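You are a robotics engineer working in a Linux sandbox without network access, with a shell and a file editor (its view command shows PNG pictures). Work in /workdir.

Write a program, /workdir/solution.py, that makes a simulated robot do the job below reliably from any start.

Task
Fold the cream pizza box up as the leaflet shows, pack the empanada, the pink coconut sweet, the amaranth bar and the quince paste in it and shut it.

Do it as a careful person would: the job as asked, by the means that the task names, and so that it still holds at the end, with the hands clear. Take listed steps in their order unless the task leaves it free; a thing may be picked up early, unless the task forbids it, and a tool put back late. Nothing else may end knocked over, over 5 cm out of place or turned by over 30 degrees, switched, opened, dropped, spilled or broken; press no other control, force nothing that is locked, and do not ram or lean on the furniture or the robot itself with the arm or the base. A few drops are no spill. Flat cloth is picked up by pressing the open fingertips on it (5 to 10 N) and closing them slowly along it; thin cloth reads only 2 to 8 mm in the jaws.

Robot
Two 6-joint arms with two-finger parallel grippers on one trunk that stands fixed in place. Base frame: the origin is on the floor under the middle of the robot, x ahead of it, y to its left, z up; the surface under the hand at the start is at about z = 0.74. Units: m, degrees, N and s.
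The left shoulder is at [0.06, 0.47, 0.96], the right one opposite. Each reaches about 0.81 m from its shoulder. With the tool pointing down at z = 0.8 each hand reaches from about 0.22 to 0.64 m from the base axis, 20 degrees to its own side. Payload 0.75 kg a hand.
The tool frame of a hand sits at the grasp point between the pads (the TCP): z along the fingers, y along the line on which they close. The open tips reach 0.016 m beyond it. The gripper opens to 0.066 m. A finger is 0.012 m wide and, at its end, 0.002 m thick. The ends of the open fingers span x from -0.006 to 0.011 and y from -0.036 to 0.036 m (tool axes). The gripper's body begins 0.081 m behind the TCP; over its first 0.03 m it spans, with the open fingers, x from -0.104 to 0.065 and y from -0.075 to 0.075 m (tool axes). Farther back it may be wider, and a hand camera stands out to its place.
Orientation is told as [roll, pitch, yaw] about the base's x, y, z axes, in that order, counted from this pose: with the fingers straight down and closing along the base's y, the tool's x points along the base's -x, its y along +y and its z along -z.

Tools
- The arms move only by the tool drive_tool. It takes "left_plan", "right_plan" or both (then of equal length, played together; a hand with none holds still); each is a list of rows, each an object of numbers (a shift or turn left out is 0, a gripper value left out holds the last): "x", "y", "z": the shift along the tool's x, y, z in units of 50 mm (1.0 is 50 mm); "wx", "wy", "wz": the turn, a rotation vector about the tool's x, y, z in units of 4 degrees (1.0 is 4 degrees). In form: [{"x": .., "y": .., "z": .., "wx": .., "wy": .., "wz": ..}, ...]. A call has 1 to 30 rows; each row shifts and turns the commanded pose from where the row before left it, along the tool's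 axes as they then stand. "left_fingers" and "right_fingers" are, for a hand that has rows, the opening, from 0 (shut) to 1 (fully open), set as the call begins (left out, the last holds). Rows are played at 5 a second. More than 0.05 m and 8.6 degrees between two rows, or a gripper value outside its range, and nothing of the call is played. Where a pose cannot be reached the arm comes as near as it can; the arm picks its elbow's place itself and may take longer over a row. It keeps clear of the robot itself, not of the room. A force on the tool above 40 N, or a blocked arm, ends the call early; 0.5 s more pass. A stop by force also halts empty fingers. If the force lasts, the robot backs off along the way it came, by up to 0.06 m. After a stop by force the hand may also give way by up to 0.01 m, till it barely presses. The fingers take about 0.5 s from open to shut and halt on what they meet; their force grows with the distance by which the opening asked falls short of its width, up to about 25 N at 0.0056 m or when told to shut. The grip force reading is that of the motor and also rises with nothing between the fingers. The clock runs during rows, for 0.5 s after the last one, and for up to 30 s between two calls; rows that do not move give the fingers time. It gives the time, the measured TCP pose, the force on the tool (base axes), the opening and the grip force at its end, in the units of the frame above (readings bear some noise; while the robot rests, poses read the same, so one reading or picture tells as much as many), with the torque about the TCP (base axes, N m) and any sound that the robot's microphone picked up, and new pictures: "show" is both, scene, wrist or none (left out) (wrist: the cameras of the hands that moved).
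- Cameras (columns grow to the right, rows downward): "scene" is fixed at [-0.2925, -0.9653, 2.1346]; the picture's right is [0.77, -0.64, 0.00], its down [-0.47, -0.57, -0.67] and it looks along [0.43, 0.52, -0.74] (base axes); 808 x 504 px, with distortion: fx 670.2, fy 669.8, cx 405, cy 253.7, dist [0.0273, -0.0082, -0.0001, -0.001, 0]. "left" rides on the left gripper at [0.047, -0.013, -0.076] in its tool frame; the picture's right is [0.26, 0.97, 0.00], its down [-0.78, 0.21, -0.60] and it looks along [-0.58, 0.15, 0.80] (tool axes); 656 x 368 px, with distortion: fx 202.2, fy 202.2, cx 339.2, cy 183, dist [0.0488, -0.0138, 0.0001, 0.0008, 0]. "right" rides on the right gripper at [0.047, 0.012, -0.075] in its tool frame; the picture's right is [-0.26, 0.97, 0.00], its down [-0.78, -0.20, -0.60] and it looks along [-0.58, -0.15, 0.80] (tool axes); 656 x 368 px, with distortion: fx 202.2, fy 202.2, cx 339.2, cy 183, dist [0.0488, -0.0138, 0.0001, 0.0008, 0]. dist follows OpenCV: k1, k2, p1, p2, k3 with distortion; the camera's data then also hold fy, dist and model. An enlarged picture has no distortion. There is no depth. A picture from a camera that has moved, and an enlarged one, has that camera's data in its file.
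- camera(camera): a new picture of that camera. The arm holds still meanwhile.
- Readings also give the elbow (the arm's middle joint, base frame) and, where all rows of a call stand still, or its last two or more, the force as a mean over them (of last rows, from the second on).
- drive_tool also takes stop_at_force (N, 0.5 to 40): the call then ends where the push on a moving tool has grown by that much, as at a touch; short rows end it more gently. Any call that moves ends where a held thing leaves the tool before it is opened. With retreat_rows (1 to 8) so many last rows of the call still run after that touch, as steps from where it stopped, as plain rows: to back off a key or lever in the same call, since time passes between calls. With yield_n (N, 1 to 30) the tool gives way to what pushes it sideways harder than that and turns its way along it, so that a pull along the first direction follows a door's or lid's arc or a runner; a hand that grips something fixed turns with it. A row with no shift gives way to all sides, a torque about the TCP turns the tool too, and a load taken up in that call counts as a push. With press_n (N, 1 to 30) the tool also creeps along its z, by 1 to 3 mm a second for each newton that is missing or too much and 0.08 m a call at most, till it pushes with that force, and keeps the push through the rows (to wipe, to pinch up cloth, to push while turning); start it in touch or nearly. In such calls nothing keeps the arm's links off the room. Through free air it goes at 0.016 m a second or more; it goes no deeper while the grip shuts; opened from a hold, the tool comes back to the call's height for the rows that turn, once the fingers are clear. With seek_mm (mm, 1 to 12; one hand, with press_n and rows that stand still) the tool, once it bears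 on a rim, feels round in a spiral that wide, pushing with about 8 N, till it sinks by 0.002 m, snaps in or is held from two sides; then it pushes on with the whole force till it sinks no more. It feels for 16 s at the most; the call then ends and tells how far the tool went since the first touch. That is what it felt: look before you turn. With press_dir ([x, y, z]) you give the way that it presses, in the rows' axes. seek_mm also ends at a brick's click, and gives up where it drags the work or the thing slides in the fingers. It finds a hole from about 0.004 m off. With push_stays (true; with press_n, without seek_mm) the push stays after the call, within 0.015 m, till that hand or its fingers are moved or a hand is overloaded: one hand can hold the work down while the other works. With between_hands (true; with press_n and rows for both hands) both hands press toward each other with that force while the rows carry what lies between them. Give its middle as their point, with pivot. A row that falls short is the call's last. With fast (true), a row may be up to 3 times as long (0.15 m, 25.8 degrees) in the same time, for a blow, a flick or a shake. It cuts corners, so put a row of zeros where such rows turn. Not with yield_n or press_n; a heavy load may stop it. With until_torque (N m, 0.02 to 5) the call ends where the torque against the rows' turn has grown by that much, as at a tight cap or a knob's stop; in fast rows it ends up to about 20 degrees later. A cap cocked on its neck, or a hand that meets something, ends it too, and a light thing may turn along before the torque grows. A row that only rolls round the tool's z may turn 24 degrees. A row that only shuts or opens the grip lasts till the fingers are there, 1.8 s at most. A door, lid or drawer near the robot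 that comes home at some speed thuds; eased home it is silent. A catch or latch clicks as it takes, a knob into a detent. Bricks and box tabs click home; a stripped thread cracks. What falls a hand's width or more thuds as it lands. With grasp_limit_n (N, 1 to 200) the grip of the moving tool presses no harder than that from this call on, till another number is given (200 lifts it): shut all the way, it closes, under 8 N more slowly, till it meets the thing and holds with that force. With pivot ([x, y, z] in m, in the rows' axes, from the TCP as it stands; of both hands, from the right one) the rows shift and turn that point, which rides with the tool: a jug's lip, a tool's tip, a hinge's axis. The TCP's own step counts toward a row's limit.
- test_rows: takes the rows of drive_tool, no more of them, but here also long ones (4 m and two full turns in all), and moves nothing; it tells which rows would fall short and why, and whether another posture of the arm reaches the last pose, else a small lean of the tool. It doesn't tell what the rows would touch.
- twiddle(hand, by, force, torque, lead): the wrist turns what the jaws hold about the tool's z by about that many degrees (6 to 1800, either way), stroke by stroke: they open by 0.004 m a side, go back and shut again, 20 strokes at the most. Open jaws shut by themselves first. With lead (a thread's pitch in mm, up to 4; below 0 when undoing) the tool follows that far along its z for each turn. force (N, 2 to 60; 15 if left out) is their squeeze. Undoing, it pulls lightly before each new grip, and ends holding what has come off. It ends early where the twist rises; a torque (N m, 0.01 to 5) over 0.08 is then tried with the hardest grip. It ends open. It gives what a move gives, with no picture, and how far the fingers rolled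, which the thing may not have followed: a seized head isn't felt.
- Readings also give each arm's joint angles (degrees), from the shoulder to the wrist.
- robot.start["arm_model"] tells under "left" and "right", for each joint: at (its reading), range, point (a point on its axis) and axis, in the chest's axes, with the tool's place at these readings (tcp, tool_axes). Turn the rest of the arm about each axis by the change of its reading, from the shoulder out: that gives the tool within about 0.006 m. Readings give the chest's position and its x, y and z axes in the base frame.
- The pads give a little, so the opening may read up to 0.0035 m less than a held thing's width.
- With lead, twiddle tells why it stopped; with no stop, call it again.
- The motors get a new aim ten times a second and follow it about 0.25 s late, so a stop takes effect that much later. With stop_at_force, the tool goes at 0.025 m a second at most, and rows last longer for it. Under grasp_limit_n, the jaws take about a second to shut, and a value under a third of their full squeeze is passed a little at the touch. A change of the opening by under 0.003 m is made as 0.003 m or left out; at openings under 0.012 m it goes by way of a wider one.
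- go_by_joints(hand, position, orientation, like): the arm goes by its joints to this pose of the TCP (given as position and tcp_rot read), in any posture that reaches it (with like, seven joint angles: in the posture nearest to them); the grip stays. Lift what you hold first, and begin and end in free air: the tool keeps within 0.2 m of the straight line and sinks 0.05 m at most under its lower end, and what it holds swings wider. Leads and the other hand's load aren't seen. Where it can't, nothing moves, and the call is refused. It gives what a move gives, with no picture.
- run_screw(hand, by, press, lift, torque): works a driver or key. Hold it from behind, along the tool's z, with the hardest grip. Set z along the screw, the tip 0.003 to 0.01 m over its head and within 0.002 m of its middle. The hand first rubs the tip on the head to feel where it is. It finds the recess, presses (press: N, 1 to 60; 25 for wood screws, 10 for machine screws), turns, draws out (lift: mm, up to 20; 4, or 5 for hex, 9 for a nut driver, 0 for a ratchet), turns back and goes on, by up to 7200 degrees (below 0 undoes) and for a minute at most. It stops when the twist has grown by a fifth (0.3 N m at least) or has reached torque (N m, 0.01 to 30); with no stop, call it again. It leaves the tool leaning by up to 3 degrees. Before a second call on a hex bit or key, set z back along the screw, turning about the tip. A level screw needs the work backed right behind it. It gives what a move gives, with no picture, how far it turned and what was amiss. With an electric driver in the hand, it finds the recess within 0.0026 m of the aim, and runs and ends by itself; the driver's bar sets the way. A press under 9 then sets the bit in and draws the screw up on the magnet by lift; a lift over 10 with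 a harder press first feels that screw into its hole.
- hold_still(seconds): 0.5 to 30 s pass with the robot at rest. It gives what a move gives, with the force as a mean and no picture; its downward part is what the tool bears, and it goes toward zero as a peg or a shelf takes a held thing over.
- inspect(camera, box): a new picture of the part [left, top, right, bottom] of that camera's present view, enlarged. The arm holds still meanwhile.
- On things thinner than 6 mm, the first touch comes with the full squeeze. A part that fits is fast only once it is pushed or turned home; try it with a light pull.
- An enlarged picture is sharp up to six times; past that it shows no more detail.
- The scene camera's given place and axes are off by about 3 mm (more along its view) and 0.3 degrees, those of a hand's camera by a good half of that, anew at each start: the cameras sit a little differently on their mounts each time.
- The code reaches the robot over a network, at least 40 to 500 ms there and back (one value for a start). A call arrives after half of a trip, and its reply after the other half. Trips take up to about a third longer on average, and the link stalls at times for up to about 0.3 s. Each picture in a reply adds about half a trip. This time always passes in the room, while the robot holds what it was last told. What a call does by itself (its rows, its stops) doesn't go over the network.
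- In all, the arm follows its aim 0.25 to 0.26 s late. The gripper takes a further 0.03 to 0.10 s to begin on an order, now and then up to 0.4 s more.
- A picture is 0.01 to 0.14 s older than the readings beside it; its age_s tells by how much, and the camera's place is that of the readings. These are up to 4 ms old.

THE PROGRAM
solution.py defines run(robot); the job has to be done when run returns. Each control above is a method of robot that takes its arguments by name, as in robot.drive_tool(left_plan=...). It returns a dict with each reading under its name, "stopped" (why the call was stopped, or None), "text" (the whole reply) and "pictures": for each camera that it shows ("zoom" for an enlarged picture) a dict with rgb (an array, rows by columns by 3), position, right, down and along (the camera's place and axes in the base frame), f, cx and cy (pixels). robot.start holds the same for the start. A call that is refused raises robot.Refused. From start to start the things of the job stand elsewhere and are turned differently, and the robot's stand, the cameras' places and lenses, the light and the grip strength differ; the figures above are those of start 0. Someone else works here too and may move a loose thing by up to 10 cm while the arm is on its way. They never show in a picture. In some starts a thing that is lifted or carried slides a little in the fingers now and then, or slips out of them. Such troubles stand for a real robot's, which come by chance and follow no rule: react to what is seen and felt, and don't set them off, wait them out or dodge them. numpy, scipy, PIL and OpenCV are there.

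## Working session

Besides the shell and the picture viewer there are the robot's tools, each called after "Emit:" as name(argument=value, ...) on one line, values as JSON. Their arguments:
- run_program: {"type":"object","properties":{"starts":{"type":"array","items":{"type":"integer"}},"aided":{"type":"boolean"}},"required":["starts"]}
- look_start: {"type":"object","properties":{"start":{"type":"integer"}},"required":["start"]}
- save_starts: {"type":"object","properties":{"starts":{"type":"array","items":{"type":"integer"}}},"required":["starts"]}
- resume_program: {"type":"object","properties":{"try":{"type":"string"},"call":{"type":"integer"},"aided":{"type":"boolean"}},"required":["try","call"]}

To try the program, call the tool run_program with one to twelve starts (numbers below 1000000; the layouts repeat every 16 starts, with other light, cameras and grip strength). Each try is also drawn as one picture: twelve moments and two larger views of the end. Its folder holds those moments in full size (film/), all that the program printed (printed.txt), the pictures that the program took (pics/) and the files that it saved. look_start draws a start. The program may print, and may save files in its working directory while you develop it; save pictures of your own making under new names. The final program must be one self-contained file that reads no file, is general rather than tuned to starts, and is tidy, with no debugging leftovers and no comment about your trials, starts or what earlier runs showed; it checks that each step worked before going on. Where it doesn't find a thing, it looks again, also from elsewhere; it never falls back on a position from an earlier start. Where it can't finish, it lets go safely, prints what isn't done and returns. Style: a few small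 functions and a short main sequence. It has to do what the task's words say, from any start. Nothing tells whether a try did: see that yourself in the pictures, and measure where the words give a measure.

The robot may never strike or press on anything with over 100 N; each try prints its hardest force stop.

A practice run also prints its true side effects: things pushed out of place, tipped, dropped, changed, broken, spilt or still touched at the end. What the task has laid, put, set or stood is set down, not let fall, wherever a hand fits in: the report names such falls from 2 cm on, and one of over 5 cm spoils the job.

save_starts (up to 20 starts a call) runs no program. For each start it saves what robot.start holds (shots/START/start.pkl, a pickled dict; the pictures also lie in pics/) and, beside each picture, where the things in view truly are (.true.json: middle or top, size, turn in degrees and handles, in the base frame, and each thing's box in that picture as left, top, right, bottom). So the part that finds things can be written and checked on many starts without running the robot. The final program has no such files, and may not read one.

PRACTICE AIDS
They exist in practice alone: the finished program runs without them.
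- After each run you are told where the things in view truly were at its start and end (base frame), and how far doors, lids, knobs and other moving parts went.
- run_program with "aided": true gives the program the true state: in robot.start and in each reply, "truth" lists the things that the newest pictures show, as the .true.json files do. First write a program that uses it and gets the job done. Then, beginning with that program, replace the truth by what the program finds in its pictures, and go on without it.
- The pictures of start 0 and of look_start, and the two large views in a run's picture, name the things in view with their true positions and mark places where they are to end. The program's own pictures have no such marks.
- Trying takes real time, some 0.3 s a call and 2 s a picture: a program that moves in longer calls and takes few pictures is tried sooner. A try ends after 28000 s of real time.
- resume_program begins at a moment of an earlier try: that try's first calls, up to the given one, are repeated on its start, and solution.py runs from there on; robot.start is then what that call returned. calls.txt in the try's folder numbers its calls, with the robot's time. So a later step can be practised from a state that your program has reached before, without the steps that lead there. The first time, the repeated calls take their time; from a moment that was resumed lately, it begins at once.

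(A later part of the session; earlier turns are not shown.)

```bash
cd /workdir && cat src/1_base.py src/2_arm.py
```

```text
"""Fold the pizza box as its leaflet shows, pack the four sweets in it and shut it.

Lengths are in mm and angles in degrees. A place on the box is (u, v, z): u across it, v from the
front wall toward the lid, z up from the table. The hand cameras first calibrate the arms on the flat
blank and then follow the box and its creases with a model of its panels.
"""
import re
from collections import namedtuple
from contextlib import suppress
from copy import deepcopy

import cv2
import numpy as np
from scipy.optimize import least_squares
from scipy.spatial.transform import Rotation

X, Y, Z = np.eye(3)
DOWN = np.diag([-1.0, 1.0, -1.0])
TIP = np.array([3.0, 0.0, 16.0])
TABLE = 740.0


class Mishap(Exception):
    """A step did not work out."""


def require(condition, otherwise):
    if not condition:
        raise Mishap(otherwise)


# ---------------------------------------------------------------- poses

def pose(p=(0, 0, 0), R=np.eye(3)):
    T = np.eye(4)
    T[:3, :3], T[:3, 3] = R, p
    return T


def turn(axis, angle=1.0):
    return cv2.Rodrigues(np.radians(np.asarray(axis, float) * angle))[0]


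def about(point, axis, angle):
    R = turn(axis, angle)
    return pose(point - R @ point, R)


def rotation(R):
    return np.degrees(Rotation.from_matrix(R).as_rotvec())


def twist(x):
    return pose(x[:3], turn(x[3:6]))


def untwist(T):
    return np.r_[T[:3, 3], rotation(T[:3, :3])]


def inv(T):
    return pose(-T[:3, :3].T @ T[:3, 3], T[:3, :3].T)


def apply(T, points):
    return np.asarray(points) @ T[:3, :3].T + T[:3, 3]


def blend(A, B, share):
    return A @ twist(share * untwist(inv(A) @ B))


def gap(A, B):
    """Distance and angle between two poses."""
    return np.linalg.norm(untwist(inv(A) @ B).reshape(2, 3), axis=1)


def up(T, height):
    return pose([0, 0, height]) @ T


def on_table(x, y, yaw=0.0):
    return pose([x, y, TABLE], turn(Z, yaw))


def heading(T):
    return np.degrees(np.arctan2(T[1, 0], T[0, 0]))


def cs(angle):
    return np.array([np.cos(np.radians(angle)), np.sin(np.radians(angle))])


def bearing(d):
    return np.degrees(np.arctan2(d[1], d[0]))


def unit(v):
    return v / np.maximum(np.linalg.norm(v, axis=-1, keepdims=True), 1e-9)


# ---------------------------------------------------------------- arms

class Arm:
    """One arm, with its calibration. Poses are where the tool truly is, not where it is read."""

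    FRICTION = np.array([0.14, 0.47, 0.47, 0.14, 0.24, 0.15])
    FRICTION_PER_NM = np.array([0, 0.085, 0, 0, 0, 0])
    SAG = np.array([0, -0.1, -0.1, 0, 0, 0])
    SAG_PER_NM = np.array([0, -0.17, -0.05, -0.3, -0.1, 0])
    GIVE_PER_NM = np.array([0.6, 0.23, 0.25, 1.5, 1.0, 1.5])

    def __init__(self, robot, hand):
        self.robot, self.hand, self.other = robot, hand, None
        self.side = 1 if hand == 'left' else -1
        model, chest = robot.start['arm_model'][hand], np.array(robot.start['chest position'])
        self.used = [i for i, (low, high) in enumerate(model['range']) if high > low]
        self.q0, self.axes = np.array(model['at'])[self.used], unit(np.array(model['axis'])[self.used])
        self.low, self.high = np.array(model['range'])[self.used].T
        self.pivots = 1000 * (np.array(model['point'])[self.used] + chest)
        self.tool = pose(1000 * (model['tcp'] + chest), Rotation.from_matrix(np.array(model['tool_axes']).T).as_matrix())
        self.offsets, self.base, self.mount, self.calibrated = np.zeros(6), np.eye(4), np.eye(4), False
        self.gains = white_balance(robot.start['pictures'][hand]['rgb'])
        self.read(robot.start)
        self.aim, self.sent, self.way, self.heard = self.q, None, np.zeros(6), ''

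    def chain(self, q):
        """The tool's pose, and each joint's place and axis."""
        T, pivots, axes = np.eye(4), [], []
        for pivot, axis, angle in zip(self.pivots, self.axes, q - self.q0):
            pivots.append(apply(T, pivot))
            axes.append(T[:3, :3] @ axis)
            T = T @ about(pivot, axis, angle)
        return T @ self.tool, np.array(pivots), np.array(axes)

    def fk(self, q):
        return self.chain(q)[0]

    def jacobian(self, q):
        T, pivots, axes = self.chain(q)
        return T, np.vstack([np.cross(axes, T[:3, 3] - pivots).T / 1000, axes.T])

    def ik(self, goal, q):
        for _ in range(40):
            T, J = self.jacobian(q)
            error = np.r_[(goal[:3, 3] - T[:3, 3]) / 1000, np.radians(rotation(goal[:3, :3] @ T[:3, :3].T))]
            if np.abs(error).max() < 1e-6:
                break
            step = np.degrees(np.linalg.solve(J.T @ J + 1e-6 * np.eye(6), J.T @ error))
            q = np.clip(q + step * min(1, 17 / np.abs(step).max()), self.low, self.high)
        return q

    def true(self, q):
        return self.base @ self.fk(q + self.offsets)

    def joints(self, T, near=None):
        """Joint readings for a pose, by default in the usual elbow-up posture."""
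        if near is None:
            toward = bearing(T[:2, 3] - self.pivots[1, :2])
            spin = (self.side * (heading(-T) - toward) + 180) % 360 - 180
            near = np.array([-self.side * toward, 30, 70, 0, 80, spin])
        q = self.ik(inv(self.base) @ T, near + self.offsets) - self.offsets
        require(gap(self.true(q), T)[0] < 1, f'the {self.hand} hand cannot reach there')
        return q

    @property
    def T(self):
        return self.true(self.q)

    @property
    def goal(self):
        return self.true(self.aim)

    def tip(self, finger):
        """Where the tip of the finger on the tool's +y (1) or -y (-1) side is."""
        return apply(self.T, TIP + [0, finger * self.width / 2, 0])

    def read(self, reply):
        get = lambda name: np.array(reply[f'{self.hand}_{name}'])
        T = pose(1000 * get('position'), Rotation.from_euler('xyz', get('tcp_rot'), degrees=True).as_matrix() @ DOWN)
        self.q = self.ik(T, get('joint angles')[self.used])
        self.width = 1000 * float(get('grip_width'))

    def call(self, control, **arguments):
        """Use one of the robot's controls; tell why it was stopped, if it was. A stop resets both hands' commands."""
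        try:
            reply = getattr(self.robot, control)(**arguments)
        except self.robot.Refused as refusal:
            self.sent = None
            raise Mishap(f'a move of the {self.hand} hand was refused') from refusal
        self.read(reply)
        self.other.read(reply)
        self.heard += ' '.join(re.findall('heard.*', reply['text']))
        stopped = reply['stopped'] or ''
        if stopped:
            self.sent = self.other.sent = None
        return stopped

    def send(self, T):
        """Set the commanded pose outright."""
        like = np.zeros(7)
        like[self.used] = self.ik(T, self.q)
        angles = Rotation.from_matrix(T[:3, :3] @ DOWN).as_euler('xyz', degrees=True)
        self.sent = None
        for _ in range(4):
            if not self.call('go_by_joints', hand=self.hand, position=(T[:3, 3] / 1000).tolist(),
                             orientation=angles.tolist(), like=like.tolist()):
                self.sent = T
                return
        raise Mishap(f'the {self.hand} hand is blocked')

    def torques(self, q):
        """What the arm's own weight asks of each joint, in N m."""
        T, pivots, axes = self.chain(q)
        centres = np.vstack([(pivots[1:5] + pivots[2:]) / 2, apply(T, [-15, 0, -110])])
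        weights = np.outer([0.8, 0.4, 0.4, 0.2, 0.7], -9.81 * Z)
        return np.array([np.cross(centres - pivots[j], weights)[max(j - 1, 0):].sum(0) @ axes[j] for j in range(6)]) / 1000

    def lead(self, q, push):
        """The command that brings the soft joints to q, pushing with a force there."""
        self.way = np.clip(self.way + (q - self.aim) / 0.06, -1, 1)
        self.aim, torques = q, self.torques(q)
        ahead = self.way * (self.FRICTION + self.FRICTION_PER_NM * np.abs(torques))
        if push is not None:
            J = self.jacobian(q)[1]
            upward = np.linalg.lstsq(J.T, ahead / self.GIVE_PER_NM, rcond=None)[0][2]
            ahead = ahead + self.GIVE_PER_NM * (J[:3].T @ (push - 0.6 * upward * Z))
        return self.fk(q + ahead + self.SAG + self.SAG_PER_NM * torques)

    def move(self, path, step=25, rate=6, grip=None, limit=None, push=None, rest=0):
        """Pass through the poses in rows of at most step mm and rate degrees, then rest for some rows."""
        if self.sent is None:
            self.aim, self.way = self.q, np.zeros(6)
            self.send(self.lead(self.q, None))
        last, aim, joints = self.goal, self.aim, []
        for goal in path if isinstance(path, list) else [path]:
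            count = max(1, int(np.ceil((gap(last, goal) / [step, rate]).max() - 1e-6)))
            for i in range(count):
                aim = self.joints(blend(last, goal, (i + 1) / count), aim)
                joints.append(aim)
            last = goal
        commands = [self.sent]
        for q in joints:
            T = self.lead(q, push)
            commands.append(blend(commands[-1], T, 1 / max(1, *gap(commands[-1], T) / [48, 8.3])))
        options = {} if grip is None else {f'{self.hand}_fingers': float(np.clip(grip / 66, 0, 1))}
        if limit is not None:
            options['grasp_limit_n'] = limit
        self.play(commands[1:] + commands[-1:] * rest, options)

    def play(self, commands, options):
        while commands:
            batch = commands[:30]
            steps = [untwist(inv(A) @ B) / [50, 50, 50, 4, 4, 4] for A, B in zip([self.sent] + batch, batch)]
            rows = [dict(zip(('x', 'y', 'z', 'wx', 'wy', 'wz'), step.tolist())) for step in steps]
            others = self.other.sent
            stopped = self.call('drive_tool', **{f'{self.hand}_plan': rows}, **options)
            require(not stopped or 'left the tool' in stopped, f'the {self.hand} hand met something')
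            self.sent = batch[-1]
            if stopped:
                row = re.search(r'row (\d+)', stopped)
                batch = batch[:max(int(row[1]), 1)] if row else batch
                if others is not None:
                    self.other.send(others)
                self.send(batch[-1])
            commands = commands[len(batch):]

    def travel(self, T, height=120, **options):
        """Rise till the tool is that high over the table, cross over and come down to T."""
        if gap(self.T, self.goal)[0] > 12:
            self.sent, self.aim = None, self.q
        start, end = (up(P, max(TABLE + height - P[2, 3], 0)) for P in (self.goal, T))
        first = self.joints(start, self.aim)
        last = self.joints(end)
        if start[2, 3] > self.goal[2, 3] + 1 and options:
            self.move(start)
        count = int(np.ceil(max(np.abs(last - first).max() / 10, 1)))
        self.move([self.true(q) for q in np.linspace(first, last, count + 1)] + [T], step=30, rate=7, **options)

    def wait(self, seconds):
        require(not self.call('hold_still', seconds=seconds), 'a hand is pressing too hard')

    def view(self):
        picture = self.robot.camera(camera=self.hand)['pictures'][self.hand]
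        return View(picture, self.gains, self.T @ inv(self.fk(self.q)), self.mount)
```

```bash
cd /workdir && cat src/3_view.py src/5_look.py
```

```text
# ---------------------------------------------------------------- pictures

WOOD = np.array([1.0, 0.77, 0.585])


def white_balance(rgb):
    """Gains that give the wooden table its standard colour."""
    r, g, b = rgb.astype(float).transpose(2, 0, 1)
    wood = (r > 90) & (r < 245) & (g > 0.62 * r) & (b < 0.7 * r)
    return WOOD / np.median(rgb[wood] / r[wood, None], axis=0) if wood.sum() > 500 else np.ones(3)


class View:
    """A picture, with its camera's corrected pose and a measure of how much each pixel looks like card."""

    def __init__(self, picture, gains, correction=np.eye(4), mount=np.eye(4)):
        axes = Rotation.from_matrix(np.array([picture[k] for k in ('right', 'down', 'along')]).T).as_matrix()
        self.read = pose(1000 * np.array(picture['position']), axes)
        self.T = correction @ self.read @ mount
        self.focal = np.array([picture['f'], picture.get('fy', picture['f'])])
        self.centre = np.array([picture['cx'], picture['cy']])
        self.distortion = picture.get('dist', np.zeros(5))
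        self.rgb = cv2.GaussianBlur((picture['rgb'] * gains).astype(np.float32), (0, 0), 0.6)
        red, blue = self.rgb[..., 0], self.rgb[..., 2]
        self.card = blue - 0.5 * red
        self.light = cv2.GaussianBlur(red, (0, 0), 4) + 20
        robot = (red < np.where(blue > 0.72 * red, 0.42, 0.3) * np.percentile(red, 95)).astype(np.uint8)
        robot = cv2.morphologyEx(robot, cv2.MORPH_OPEN, np.ones((5, 5)))
        self.clear = 1 - cv2.dilate(robot, np.ones((7, 7))).astype(np.float32)

    def project(self, points):
        local = apply(inv(self.T), points)
        x, y = np.moveaxis(local[..., :2] / np.maximum(local[..., 2:], 1), -1, 0)
        k1, k2, p1, p2 = self.distortion[:4]
        r = np.minimum(x * x + y * y, 4.5)
        scale = 1 + k1 * r + k2 * r * r
        x, y = x * scale + 2 * p1 * x * y + p2 * (r + 2 * x * x), y * scale + 2 * p2 * x * y + p1 * (r + 2 * y * y)
        return np.stack([x, y], -1) * self.focal + self.centre

    @staticmethod
    def sample(image, pixels):
        flat = np.clip(pixels, -9, 9999).reshape(-1, pixels.shape[-2], 2).astype(np.float32)
        values = cv2.remap(image, flat, None, cv2.INTER_LINEAR) if len(flat) else np.zeros(0)
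        return values.reshape(pixels.shape[:-1] + image.shape[2:])


# ---------------------------------------------------------------- looking

# Postures for calibration, as arguments of post(): spread so that every joint's error shows.
STANCES = {
    'left': [(390, 20, 140, 135, 35, 90), (370, 180, 140, 45, 40, 60), (400, 190, 110, 45, 40, 30),
             (300, 320, 80, 90, 40, 30), (370, 120, 110, -135, 35, 30), (370, 230, 80, 135, 15, -30),
             (410, 250, 80, 0, 35, -60), (420, 290, 140, 90, 40, -90), (300, 140, 80, -90, 40, -90)],
    'right': [(360, 90, 140, -90, 40, -90), (360, -40, 80, -45, 40, 0), (390, -200, 110, -90, 40, 30),
              (340, -20, 80, 135, 15, 30), (420, 10, 110, -135, 35, 60), (430, 70, 80, -90, 40, 60),
              (360, 0, 140, -45, 40, 60), (300, -60, 80, 0, 25, 90), (430, -60, 80, 180, 35, 90)]}


def post(T, u, v, z, toward, lean, look=None):
    """Tool pose with the middle between the tips at (u, v, z) of T, the wrist leaning toward one bearing
    and the camera looking toward another, by default the same."""
    R = turn(Z, toward) @ turn(Y, lean) @ turn(Z, 0 if look is None else look - toward) @ DOWN
    return T @ pose(np.array([u, v, z + 6 * np.sin(np.radians(lean))]) - R @ TIP, R)


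def park(arm):
    """Move a hand out of the other's way, with its camera on the working place."""
    arm.travel(post(on_table(320, 20 + 270 * arm.side), 0, 0, 240, 100 * arm.side, 30, -70 * arm.side), grip=66)


def sight(arm, box, anywhere):
    """The joints, the camera in the tool's frame, and the flat blank in the camera's with its spread."""
    view = arm.view()
    seen = box.searched(view, *((240, 180) if anywhere else (60, 12)))
    seen.track([view], [8, 8, 8, 3, 3, 3])
    fit = seen.track([view], [3, 3, 3, 1, 1, 1])
    if fit.found < 0.6 or np.trace(fit.spread[:3, :3]) > 8:
        return None
    if anywhere:
        box.adopt(seen)
    return arm.q, inv(arm.fk(arm.q)) @ view.read, inv(view.T) @ seen.T, fit.spread


def calibrate(arm, box, play, least=6):
    """Find the arm's joint offsets, its base and its camera's seat from pictures of the flat blank,
    whose place is known to within play."""
    arm.offsets, arm.base, arm.mount, arm.calibrated, sights = np.zeros(6), np.eye(4), np.eye(4), False, []
    for stance in STANCES[arm.hand]:
        arm.travel(post(on_table(0, 0), *stance), 100, grip=66)
        sights += filter(None, [sight(arm, box, not sights and play > 5)])
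    require(len(sights) >= least, f'the {arm.hand} camera does not make out the blank')
    shoulder, start = pose(arm.pivots[1]), box.T
    doubts = np.r_[[3] * 6, 5, 5, 5, 0.35, 0.35, 0.35, 1.5, 1.5, 1.5, 0.2, 0.2, 0.2, play, play, play / 4]
    floor = np.diag([0.25, 0.25, 0.25, 0.07, 0.07, 0.07]) ** 2

    def misfit(x):
        arm.offsets, arm.base, arm.mount = x[:6], shoulder @ twist(x[6:12]) @ inv(shoulder), twist(x[12:18])
        box.T = start @ pose([x[18], x[19], 0], turn(Z, x[20]))
        errors = [np.linalg.solve(np.linalg.cholesky(spread + floor),
                                  untwist(inv(arm.true(q) @ camera @ arm.mount @ blank) @ box.T))
                  for q, camera, blank, spread in sights]
        return np.concatenate(errors + [x / doubts])

    x = np.zeros(len(doubts))
    for loss in ('soft_l1', 'cauchy'):
        x = least_squares(misfit, x, x_scale=doubts, loss=loss).x
    errors = np.sqrt((misfit(x)[:-len(doubts)].reshape(-1, 6) ** 2).mean(1))
    require((errors < 2).sum() >= least, f'the pictures of the {arm.hand} camera do not agree')
    arm.calibrated = True


def look(arm, box):
    """Bring the belief about the box up to date with both hand cameras; tell whether it was found."""
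    def fitted(start, shift, blurs=(1, 0.4, 0.1), cost=0):
        seen = start.copy()
        fit = seen.track(views, [shift, shift, 0.8, 0.2, 0.2, shift / 3], blurs)
        return fit.score - cost, fit, seen

    views, prior = [each.view() for each in (arm, arm.other) if each.calibrated], box.copy()
    prior.doubts = np.minimum(np.hypot(box.doubts, box.slacks), np.maximum(box.doubts, 5.5))
    best = lambda results: max(results, key=lambda result: result[0])
    score, fit, seen = best([fitted(prior, 2.5), fitted(prior, 8, cost=2)])
    if fit.found < 0.5:
        moved = [prior.searched(view, 120, 36) for view in views]
        score, fit, seen = best([(score, fit, seen)] + [fitted(start, 8, cost=12) for start in moved])
    for i in [i for i in map(NAMES.index, box.working) if box.doubts[i] >= 6 and fit.support[i] < 0.35]:
        results, start = [(score, fit, seen)], seen.copy()
        start.doubts = prior.doubts.copy()
        for start.angles[i] in np.arange(0, min(box.angles[i] + 80, 170), 18):
            start.doubts[i] = 7
            results.append(fitted(start, 2, (1, 0.2), cost=4))
        score, fit, seen = best(results)
    LAST[:] = [fit]
    if fit.found > 0.35:
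        box.adopt(seen)
    return fit.found > 0.35


LAST = []
def find(arm, box):
    """Look for the box from high up, from several places."""
    for name in box.working:
        box.expect(name, doubt=12)
    for x, y, toward, lean, looking in ((350, 120, 120, 15, -20), (330, 200, 90, 25, -60), (300, 50, 160, 20, 30)):
        arm.travel(post(on_table(x, 20 + y * arm.side), 0, 0, 240, toward * arm.side, lean, looking * arm.side), 240, grip=66)
        if look(arm, box):
            return
    raise Mishap('the box cannot be found')


def approach(arm, box, goal, height=110, **options):
    """Go to goal() from above, having seen from there that the box is still in its place."""
    for _ in range(3):
        T = goal()
        arm.travel(up(T, max(TABLE + height - T[2, 3], 0)), height, **options)
        require(look(arm, box), 'the box is not where it was')
        if gap(T, goal())[0] < 15:
            return arm.move(goal())
    raise Mishap('the box does not keep its place')


def inspect(arm, box, height=110):
    """Rise and see what has come of the work."""
    arm.move(up(arm.goal, max(TABLE + height - arm.goal[2, 3], 0)))
    require(look(arm, box), 'the box is not where it was')
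```

```bash
cd /workdir && cat src/6_fold.py
```

```text
# ---------------------------------------------------------------- ways of bending card

PAD_SLOPE = 4.7
# The blank's centre of weight, and spots to drag it by: u, v, and the radius at which its friction then seems to act.
BALANCE = np.array([0, 75])
SPOTS = [(0, 190, 280), (0, 225, 280), (0, 318, 230)] + [
    (s * u, v, radius) for s in (-1, 1) for u, v, radius in ((106, -112, 180), (106, 108, 180), (98, 232, 220))]
# Rolling the front wall over: the hand's lean and opening, the outer tip's height on the wall, and the downward push.
ROLL = [(33, 45, 38, 2), (21, 40, 37, 6), (12, 37, 33, 10), (6, 34, 28, 12), (2, 31, 24, 13), (0, 27, 22, 11),
        (0, 22, 22, 7), (0, 16, 22, 5)]
LOCKED = {'front wall': 90, 'wall top': 78, 'inner wall': 101, 'left side': 89, 'right side': 89,
          'left front ear': 90, 'right front ear': 90}
SPRUNG = {'front wall': 48, 'wall top': 15, 'inner wall': 87, 'left side': 84, 'right side': 84,
          'left front ear': 78, 'right front ear': 78}


def crease(box, name, v=None):
    """Frame on the table under a panel's crease, with x pointing outward over the flat panel."""
    _, point, out, _ = PANELS[name]
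    return box.T @ pose([point[0], point[1] if v is None else v, 0], turn(Z, out))


def length(name):
    _, point, out, outline = PANELS[name]
    return 48.4 if name == 'inner wall' else ((np.array(outline) - point) @ cs(out)).max()


def face(r, angle):
    """The point (x, z) on the outer face of a raised panel, r from its crease."""
    return r * cs(angle) + 1.5 * cs(angle - 90) + [0, 1.5]


def finger(H, x, z, lean, side, half, pitch=0, y=0):
    """Tool pose with one fingertip at (x, y, z) of the crease frame H: the outer one if half, which is half
    the opening, is positive. The wrist leans outward; side is 1 for the tool's y to point outward."""
    R = turn(Y, lean) @ turn(X, pitch) @ turn(Z, -90 * side) @ DOWN
    return H @ pose(np.array([x, y, z]) - R @ (TIP + [0, side * half, 0]), R)


def sprung_back(angle):
    return 0.62 * (angle - 11)


def hold(arm, box, v, force, opening=60, lean=25, z=3):
    """Press both fingertips on the box's middle line."""
    at = lambda above: post(box.T, 0, v, z + above, 90 * arm.side, lean)
    approach(arm, box, lambda: at(10), 120, grip=opening, limit=200)
    arm.move([at(4), at(0)], step=3)
    arm.move(at(0), push=-force * Z)


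def dragged(T, spot, target):
    """Where the box comes to lie when a spot on it is dragged to a target."""
    lever = spot[:2] - BALANCE
    for point in np.linspace(apply(T, np.r_[spot[:2], 0]), target, 5)[1:]:
        step = apply(inv(T), point) - np.r_[spot[:2], 0]
        angle = np.degrees((lever[0] * step[1] - lever[1] * step[0]) / (lever @ lever + spot[2] ** 2))
        T = T @ pose(step) @ about(np.r_[spot[:2], 0], Z, angle)
    return T


def plan_drag(arm, box, place):
    """The spot and the target of the drag that does most to bring the box to a place, within the free part of the table."""
    def excess(T):
        x, y, _ = apply(T, rim).T
        return np.array([x[y < 350].max() - 585, -140 - y.min(), y.max() - 520, 350 - apply(T, np.r_[BALANCE, 0])[0]])

    def cost(drag):
        spot, start, target = drag
        ends, T = np.array([start, target]), dragged(box.T, spot, target)
        awkward = [np.linalg.norm((ends - arm.pivots[1])[:, :2], axis=1).max() - 590, np.abs(ends[:, 0] - 435).max() - 125,
                   *(excess(T) - allowed)]
        shift, angle = gap(T, place)
        return shift + 0.5 * angle ** 2 + 3 * angle + 0.03 * np.linalg.norm(target - start) + 20 * max(0, *awkward)

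    frames = box.frames()
    rim = np.array([apply(inv(box.T) @ frame, point) for frame, point in zip(frames[EDGES[0]], EDGES[1])])
    allowed, drags = np.max([excess(box.T), excess(place), np.zeros(4)], axis=0), []
    for spot in np.array(SPOTS + [(0, v * arm.side, 330) for v in (-35, 0, 25)]):
        start, end = (apply(T, np.r_[spot[:2], 0]) for T in (box.T, place))
        if frames[panel_at(spot)][2, 2] > 0.998:
            steps = [np.r_[far * cs(way), 0] for far in (15, 35, 70, 120) for way in range(0, 360, 30)]
            drags += [(spot, start, start + step) for step in steps + [end - start, (place - box.T)[:3, 3]]]
    spot, _, target = min(drags, key=cost)
    return spot, target


def bring(arm, box, place, play=(8, 4)):
    """Slide the box to a place under the shut fingertips, if it is not there."""
    at = lambda point, z: post(on_table(*point[:2]), 0, 0, z, 90 * arm.side, 25)
    for _ in range(14):
        if (gap(box.T, place) < play).all():
            return
        park(arm.other)
        spot, target = plan_drag(arm, box, place)
        approach(arm, box, lambda: at(apply(box.T, np.r_[spot[:2], 0]), 13), 120, grip=0, limit=200)
        start, aim = apply(box.T, np.r_[spot[:2], 0]), target
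        arm.move([at(start, 7), at(start, 3)], step=3)
        arm.move(at(start, 3), push=-18 * Z)
        offset = start - arm.T[:3, 3]
        for _ in range(2):
            arm.move(at(aim, 3), step=10, push=-18 * Z, rest=1)
            reached = np.r_[(arm.T[:3, 3] + offset)[:2], TABLE]
            aim = aim + np.clip(target - reached, -10, 10)
        box.T = dragged(box.T, spot, reached)
        arm.move(up(arm.T, 30))
        arm.move(up(arm.goal, 70), grip=66)
        inspect(arm, box)
    require((gap(box.T, place) < np.multiply(play, 2)).all(), 'the box does not slide to its working place')


def crimp(arm, box, name, side, v=None, most=40, pitch=0):
    """Give a low panel a bend with one hand: the inner finger holds the card down, the outer one brings it up."""
    start, size = np.clip(box[name], 0, 50), length(name)
    edge, roll = face(size, start), np.interp(start, [0, 6, 35, 55], [-2.4, -2, 0, 17])
    anchor = np.array([max(edge[0] - (61 - (edge[1] - 3) * cs(roll)[1]) / cs(roll)[0], -45), 3.0])
    on_pad = max((edge - anchor) @ cs(roll + 90), 0)

    def jaws(angle):
        """The roll and the opening that keep the panel's edge at the same place on the pad."""
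        d = face(size, angle) - anchor
        roll = bearing(d) - np.degrees(np.arcsin(on_pad / np.linalg.norm(d)))
        return roll, d @ cs(roll) - on_pad * np.tan(np.radians(PAD_SLOPE))

    def at(roll, opening, above=0):
        z = 3 + above + 2 * max(cs(roll)[1], 0) + 6 * abs(cs(pitch)[1])
        return finger(crease(box, name, v), anchor[0], z, -roll, side, -opening / 2, pitch)

    end, double = start, name == 'inner wall'
    while end < (80 if double or start > 4 else 36) and jaws(end + 2)[0] < most:
        end += 2
    push, squeeze = -(22 if start < 15 else 19) * Z, np.interp(on_pad, [4, 15], [14, 6])
    approach(arm, box, lambda: at(roll, 66, edge[1] + 10), 100, grip=66, limit=10)
    arm.move([at(roll, 66, 10), at(roll, 66, 4), at(roll, 66)], step=6)
    arm.move(at(roll, 66), push=push)
    for angle in np.linspace(start, end, int(np.ceil((end - start) / 18)) + 1):
        roll, opening = jaws(angle)
        arm.move(at(roll, opening - 2), rate=4, push=push, grip=opening - squeeze, rest=5 * (angle == start))
    if end > 40:
        arm.wait(2)
    rest = max(sprung_back(end), start)
    for angle in np.linspace(end, rest + 6, int(np.ceil((end - rest) / 26)) + 1)[1:]:
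        roll, opening = jaws(angle)
        arm.move(at(roll, opening - 1), rate=4, push=-8 * Z, grip=opening - 1)
    arm.move(at(roll, opening, 4), grip=opening + 3, rest=1)
    opening = min(opening + 10, 66)
    free = at(roll, opening, 5) @ pose([0, 0, -on_pad - 12])
    arm.move([at(roll, opening, 5), free, up(free, 30)], step=12, grip=opening)
    box.expect(name, max(rest - 10 * double, start), 7)
    arm.move(pose((80 if double else -80) * crease(box, name)[:3, 0]) @ up(arm.goal, max(TABLE + 100 - arm.goal[2, 3], 0)))
    inspect(arm, box, 100)


def sweep(arm, box, name, side, end, seconds, v=None, lean=15, pitch=0):
    """Bring a raised panel over with the pad of the outer finger, while the other hand holds the box."""
    def tip(angle):
        return face(length(name), angle) - np.interp(angle, [12, 25, 50], [9, 12, 8]) * cs(max(angle, 90 - lean - PAD_SLOPE))

    at = lambda p: finger(crease(box, name, v), *p, lean, side, 22.5, pitch)
    first = lambda: np.maximum(tip(box[name]), [-99, 2.5])
    approach(arm, box, lambda: at(first() + [9, 25]), grip=45)
    arm.move([at(first() + [8, 1]), at(first())], step=6)
    angles = np.arange(min(box[name] + 5, end - 15), end - 14, 5)
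    arm.move([at(tip(angle)) for angle in angles], step=10)
    aim = angles[-1]
    for child, (parent, *_) in PANELS.items():
        if parent == name:
            box.expect(child, -8, 5, 5)
    for _ in range(5):
        reached = lambda: bearing(apply(inv(crease(box, name, v)), arm.tip(side))[::2] - [0, 1.5]) + 2
        box.expect(name, reached(), 6)
        look(arm, box)
        if reached() > end - 2:
            break
        aim = min(aim + 0.7 * (end - reached()), end + 25)
        arm.move(at(tip(aim)), step=3)
    arm.wait(seconds)
    back = 0.55 * end - 5
    arm.move([at(tip(angle)) for angle in np.linspace(aim, back, 8)[1:]] + [at(tip(back) + [6, 25])], step=10)
    box.expect(name, sprung_back(end) + 3, 8)
    inspect(arm, box)


def turn_ear(arm, box, wall, end, r):
    """Sweep an ear inward with the tip of the outer finger, low down so that its side wall stays upright.
    The left hand does the back ears and the right hand the front ones."""
    su, sv = (-1 if wall == 'left' else 1), arm.side
    side, ear = f'{wall} side', f'{wall} {"back" if sv > 0 else "front"} ear'

    def at(angle, out=0, z=7):
        c, s = cs(angle)
        return post(box.T, su * (62.5 - r * s + 2 * c + out), sv * (89.2 + r * c + 2 * s), z, sv * 90, 20)

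    splay = lambda: (r + 12) * max(-cs(box[ear])[1], 0)
    out = lambda: 47 * cs(box[side])[0] + splay() + 9
    approach(arm, box, lambda: at(0, out(), 60), grip=40)
    arm.move([at(0, out(), 25), at(0, 8 + splay())], step=12)
    arm.move([at(angle) for angle in np.linspace(0, end, 19)], step=10)
    arm.wait(4)
    arm.move([at(angle) for angle in np.linspace(end, 60, 6)[1:]] + [at(55, 0, 65)], step=12)
    box.expect(ear, 70, 12)
    box.expect(side, doubt=4)
    arm.move(post(box.T, -su * 5, sv * 90, 90, sv * 90, 20))
    inspect(arm, box)


def nudge(arm, box, wall):
    """Push a side wall in until its ears stand on the floor of the box."""
    at = lambda out, z: post(box.T, (-1 if wall == 'left' else 1) * (63 + out), -52, z, -90, 20)
    approach(arm, box, lambda: at(22, 65), 90, grip=40)
    arm.move([at(22, 38), at(-7, 38)], step=8, rest=2)
    arm.move([at(16, 38), at(16, 70)], step=12)
    box.expect(f'{wall} side', doubt=4)


def pinch_ear(arm, box, wall, end):
    """Straddle a side wall and squeeze its back ear against it."""
    su, ear = (-1 if wall == 'left' else 1), f'{wall} back ear'

    def at(angle, opening=46, back=0, z=8):
        c, s = cs(angle)
        return post(box.T, su * (81.5 - 36 * s + 1.5 * c + opening / 2), 89.2 + 36 * c + 1.5 * s + back, z, 90, 20)

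    approach(arm, box, lambda: at(box[ear], 46, 22, 62), 100, grip=46, limit=8)
    arm.move([at(box[ear], 46, 14, 30), at(box[ear], 46, 9)], step=12)
    arm.move([at(angle) for angle in np.linspace(box[ear], 115, 7)], step=10)
    for angle in (128, 142, end):
        opening = 1.5 + cs(angle) @ [-1.5, 36]
        arm.move(at(angle, opening), step=4, grip=opening - 2, rest=1)
    arm.wait(4)
    arm.move([at(angle) for angle in np.linspace(end - 15, 75, 6)] + [at(75, 46, 10, 65)], step=12, grip=46)
    box.expect(ear, sprung_back(end), 9)
    inspect(arm, box, 100)


def curl_front(arm, box):
    """Give the front wall a first bend, then curl the inner wall back over it."""
    def tip(angle):
        wall = np.interp(angle, [30, 70, 105, 130], [16, 26, 26, 14])
        top = wall + np.interp(angle, [25, 60], [2, 11])
        edge = 49.1 * cs(wall) + 6.8 * cs(top) + face(48.4, top + angle)
        return edge - 15 * cs(max(top + angle, 78 - PAD_SLOPE))

    at = lambda p, lean=12: finger(crease(box, 'front wall'), *p, lean, -1, 20)
    approach(arm, box, lambda: at((114, 30), 33), grip=40, limit=200)
    start = box['inner wall']
    arm.move([at((110, 2.5), 33), at((66, 2.5), 33)], step=8)
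    arm.move([at(face(66, angle), 33) for angle in range(8, 41, 8)], step=8, rest=5)
    arm.move([at(face(68, 14), 33), at(tip(start) + [4, -3])], step=8)
    arm.move([at(tip(angle)) for angle in np.arange(start + 5, 151, 5)], step=8)
    arm.wait(15)
    arm.move([at(tip(angle)) for angle in np.linspace(150, 90, 6)[1:]] + [at((75, 55)), at((85, 75))], step=10)
    box.expect('front wall', 11, 5)
    box.expect('wall top', 0, 2)
    box.expect('inner wall', 85, 12)
    inspect(arm, box, 120)


def roll_front(arm, box):
    """Raise the front wall, then pinch the inner wall down behind the ears. The hand keeps its hold."""
    def tip(angle):
        return face(56, angle) - np.interp(angle, [12, 25, 50, 80], [7, 12, 12, 13]) * cs(max(angle, 55))

    H = lambda: crease(box, 'front wall')
    at = lambda p, lean, y=52, opening=66: finger(H(), *p, lean, -1, opening / 2, 0, y)
    first = lambda: np.maximum(tip(box['front wall']), [0, 2])
    approach(arm, box, lambda: at(first() + [36, 40], 30, 0), 120, grip=66, limit=12)
    inward = -H()[:3, 0]
    arm.move([at(first() + [16, 0], 30, 0), at(first(), 30, 0)], step=6)
    arm.move([at(tip(angle), 30, 0) for angle in np.linspace(box['front wall'], 84, 18)[1:]], step=8, push=0.7 * inward)
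    arm.wait(10)
    arm.move([at(tip(65), 30, 0), at(face(43, 42), 40, 0), at(face(43, 42), 40), at(face(37, 42), 42)], step=8)
    arm.move([at(face(37, angle), 42) for angle in (55, 68, 78, 85)], step=6, push=inward)
    lag = np.zeros(2)
    for lean, opening, r, force in ROLL:
        spot = face(r, 86)
        arm.move(at(spot + lag, lean, opening=opening), step=4, rate=3, grip=opening - 1, limit=200, push=-force * Z, rest=1)
        lag = np.clip(lag + 0.5 * (spot - apply(inv(H()), arm.tip(-1))[::2]), [-6, -9], 6)
    arm.move(at((1.5 + lag[0] / 2, 18), 0, opening=8), grip=0, push=-6 * Z, rest=6)
    require(arm.width < 12, 'the inner wall does not come down')
    arm.move(at((1.5 + lag[0] / 2, 14), -4, opening=8), grip=0, limit=12, push=-10 * Z, rest=3)
    for name, angle in LOCKED.items():
        box.expect(name, angle, 2)
    box.expect('wall top', 58, 5)
    box.expect('inner wall', 121, 5)


def press_front(left, right, box):
    """Press on the wall top until the tabs click into their slots, while the right hand pinches the wall."""
    at = lambda z, u=-66, v=-82: post(box.T, u, v, z, 155, 34, 55)
    left.move(up(left.goal, 70))
    approach(left, box, lambda: at(75, -70, 20), 90, grip=0, limit=200)
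    left.move(at(62), step=15)
    left.move(at(53), step=4)
    for force in (12, 22, 28, 33, 37, 41, 45):
        if not clicked(left):
            left.move(at(50), push=-force * Z, rest=2)
        if not clicked(left) and force in (12, 33):
            right.move(right.goal, grip=0, limit=10 if force < 30 else 16, push=-(14 if force < 30 else 24) * Z, rest=2)
    left.move([at(58), at(64, -70, -40), at(80, -70, 20)], step=12)
    require(clicked(left), 'the tabs of the inner wall are not in their slots')
    right.move(right.T, grip=40, rest=2)
    right.move(pose(-15 * box.T[:3, 1]) @ up(right.goal, 60))


def clicked(arm):
    return 'click' in arm.heard + arm.other.heard


def on_lid(wall, lid, r, out=1.5):
    """The point (v, z) that is r along the lid from its crease and out from its outer face."""
    return [86.7, 1.5] + 48.9 * cs(wall) + r * cs(wall + lid) + out * cs(wall + lid - 90)


def lift_lid(arm, box, end=62):
    """Pinch the lid's flap and lift it until the back wall keeps a bend."""
    def at(wall, r=15, out=1):
        angle = wall + box['flap'] + np.interp(wall, [0, end], [2, -4])
        return finger(box.T @ pose(R=turn(Z, 90)), *(on_lid(wall, 0, 163.4 + out, 0) + r * cs(angle)), 90 - angle, 1, 0)

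    start = max(box['back wall'], 0)
    approach(arm, box, lambda: at(start, 55, 0), grip=36, limit=200)
    arm.move(at(start, 15, 0), step=12)
    arm.move(at(start, 15, 0), grip=0, rest=3)
    arm.move([at(wall) for wall in np.arange(start + 2, end + 1, 2)], step=15)
    arm.wait(5)
    arm.move([at(wall) for wall in np.linspace(end, 26, 8)[1:]], step=15)
    arm.move(at(26), grip=40, rest=1)
    arm.move(at(26, 65))
    box.expect('back wall', 21, 4)
    box.expect('lid', 1, 2)
    box.expect('flap', doubt=3)
    inspect(arm, box)


def behind_lid(box, u, wall, lid=0, r=None):
    """Tool pose with the shut fingers on the outside of the lid."""
    lean = np.interp(wall, [50, 90], [43, 35])
    r = r or np.interp(wall + lid, [60, 90, 120], [141, 110, 80])
    v, z = on_lid(wall, lid, r, 1.5 + (163.4 - r) * np.tan(np.radians(max(104 - lean - wall, 0))))
    return post(box.T, u, v + 6 * cs(lean)[0], z - 12 * cs(lean)[1], 90, lean)


def raise_lid(arm, box, u):
    """Reach under the half-raised lid and stand it and the back wall up."""
    start = lambda: box['back wall'] + 0.7 * box['lid'] + 4
    away = lambda v, z: pose(box.T[:3, :3] @ [0, v, z]) @ behind_lid(box, u, start() - 3)
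    approach(arm, box, lambda: away(60, 20), 210, grip=0, limit=200)
    arm.move([away(40, 0), away(0, 0)], step=12)
    arm.move([behind_lid(box, u, wall) for wall in np.arange(start(), 91, 2)], step=15)


def prop_lid(arm, box):
    """Bend the back wall so far that the lid stays half open."""
    raise_lid(arm, box, 0)
    arm.move([behind_lid(box, 0, 90, lid, 110) for lid in range(3, 22, 3)], step=15)
    arm.wait(15)
    path = [behind_lid(box, 0, wall) for wall in range(90, 47, -6)]
    arm.move(path + [pose(40 * box.T[:3, 1]) @ path[-1]], step=15)
    box.expect('back wall', 43, 5)
    box.expect('lid', 6, 4)
    inspect(arm, box, 210)


def swing_lid(left, right, box):
    """Bring the lid over until its flap hangs above the front wall."""
    hold(right, box, -82, 15, lean=38, z=50)
    raise_lid(left, box, 20)
    left.move([behind_lid(box, 20, 90, lid) for lid in range(3, 64, 3)], step=15)
    right.move([right.T @ pose([0, 0, -20]), pose(-60 * box.T[:3, 1]) @ right.T @ pose([0, 0, -30])])
    left.move([behind_lid(box, 20, 90, lid) for lid in (66, 69)], step=15)
    box.expect('back wall', 90, 1.5)
    box.expect('lid', 66, 3)


def tuck_lid(left, right, box):
    """Straddle the lid's front corner, squeeze the flap in behind the front wall and press the lid home."""
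    def corner(lid, fold, above=0, opening=None, shift=0):
        """The pose and the opening with one tip on the lid and the other on the face of the flap."""
        top = on_lid(90, lid, 128.4, 1.5 + above)
        d = top - (on_lid(90, lid, 163.4, 0) + 27 * cs(90 + lid + fold) + 1.5 * cs(lid + fold))
        opening = opening or np.linalg.norm(d)
        return finger(box.T @ pose(R=turn(Z, -90)), -top[0] - shift, top[1] + 1, bearing(d), -1, -opening / 2), opening

    behind = lambda v, z: post(box.T, 0, v + 5.4, z, 90, 25)
    along = lambda T, point: apply(inv(box.T) @ T, point)[1]
    approach(right, box, lambda: corner(68, box['flap'] + 28, 14, 66)[0], 180, grip=66, limit=200)
    flap, shift = box['flap'], 0
    right.move(corner(72, flap + 20, 0, 66)[0], step=5)
    left.move([up(left.goal, 20), behind(110, 75), behind(102, 22)], grip=60)
    left.move(behind(87.5, 22), step=4)
    right.move(corner(72, flap - 12, 0, 66)[0], step=5)
    for fold in [*np.linspace(flap, 108, 6), 108, 108]:
        T, opening = corner(72, fold, shift=shift)
        right.move(T, step=4, grip=opening, rest=1)
        slid = max(along(left.T, TIP + 6 * X) - 88.2, 0)
        shift += 0.7 * (along(corner(72, fold)[0], TIP) + slid - along(right.T, TIP))
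    right.move(corner(80, 103, shift=shift)[0], step=4, rest=1)
    right.move(corner(80, 72, 0, 52, shift / 2)[0], step=4, grip=52)
    right.move(corner(81, 72, 0, 66)[0], step=4, grip=66)
    right.move(corner(91, 62, 0, 66)[0], step=4, push=-6 * Z, rest=2)
    left.move([behind(105, 22), behind(120, 120)])
    right.move(up(right.T, 120), step=12)
    box.expect('back wall', 88, 3)
    box.expect('lid', 92, 4)
    box.expect('flap', 86, 4)
```

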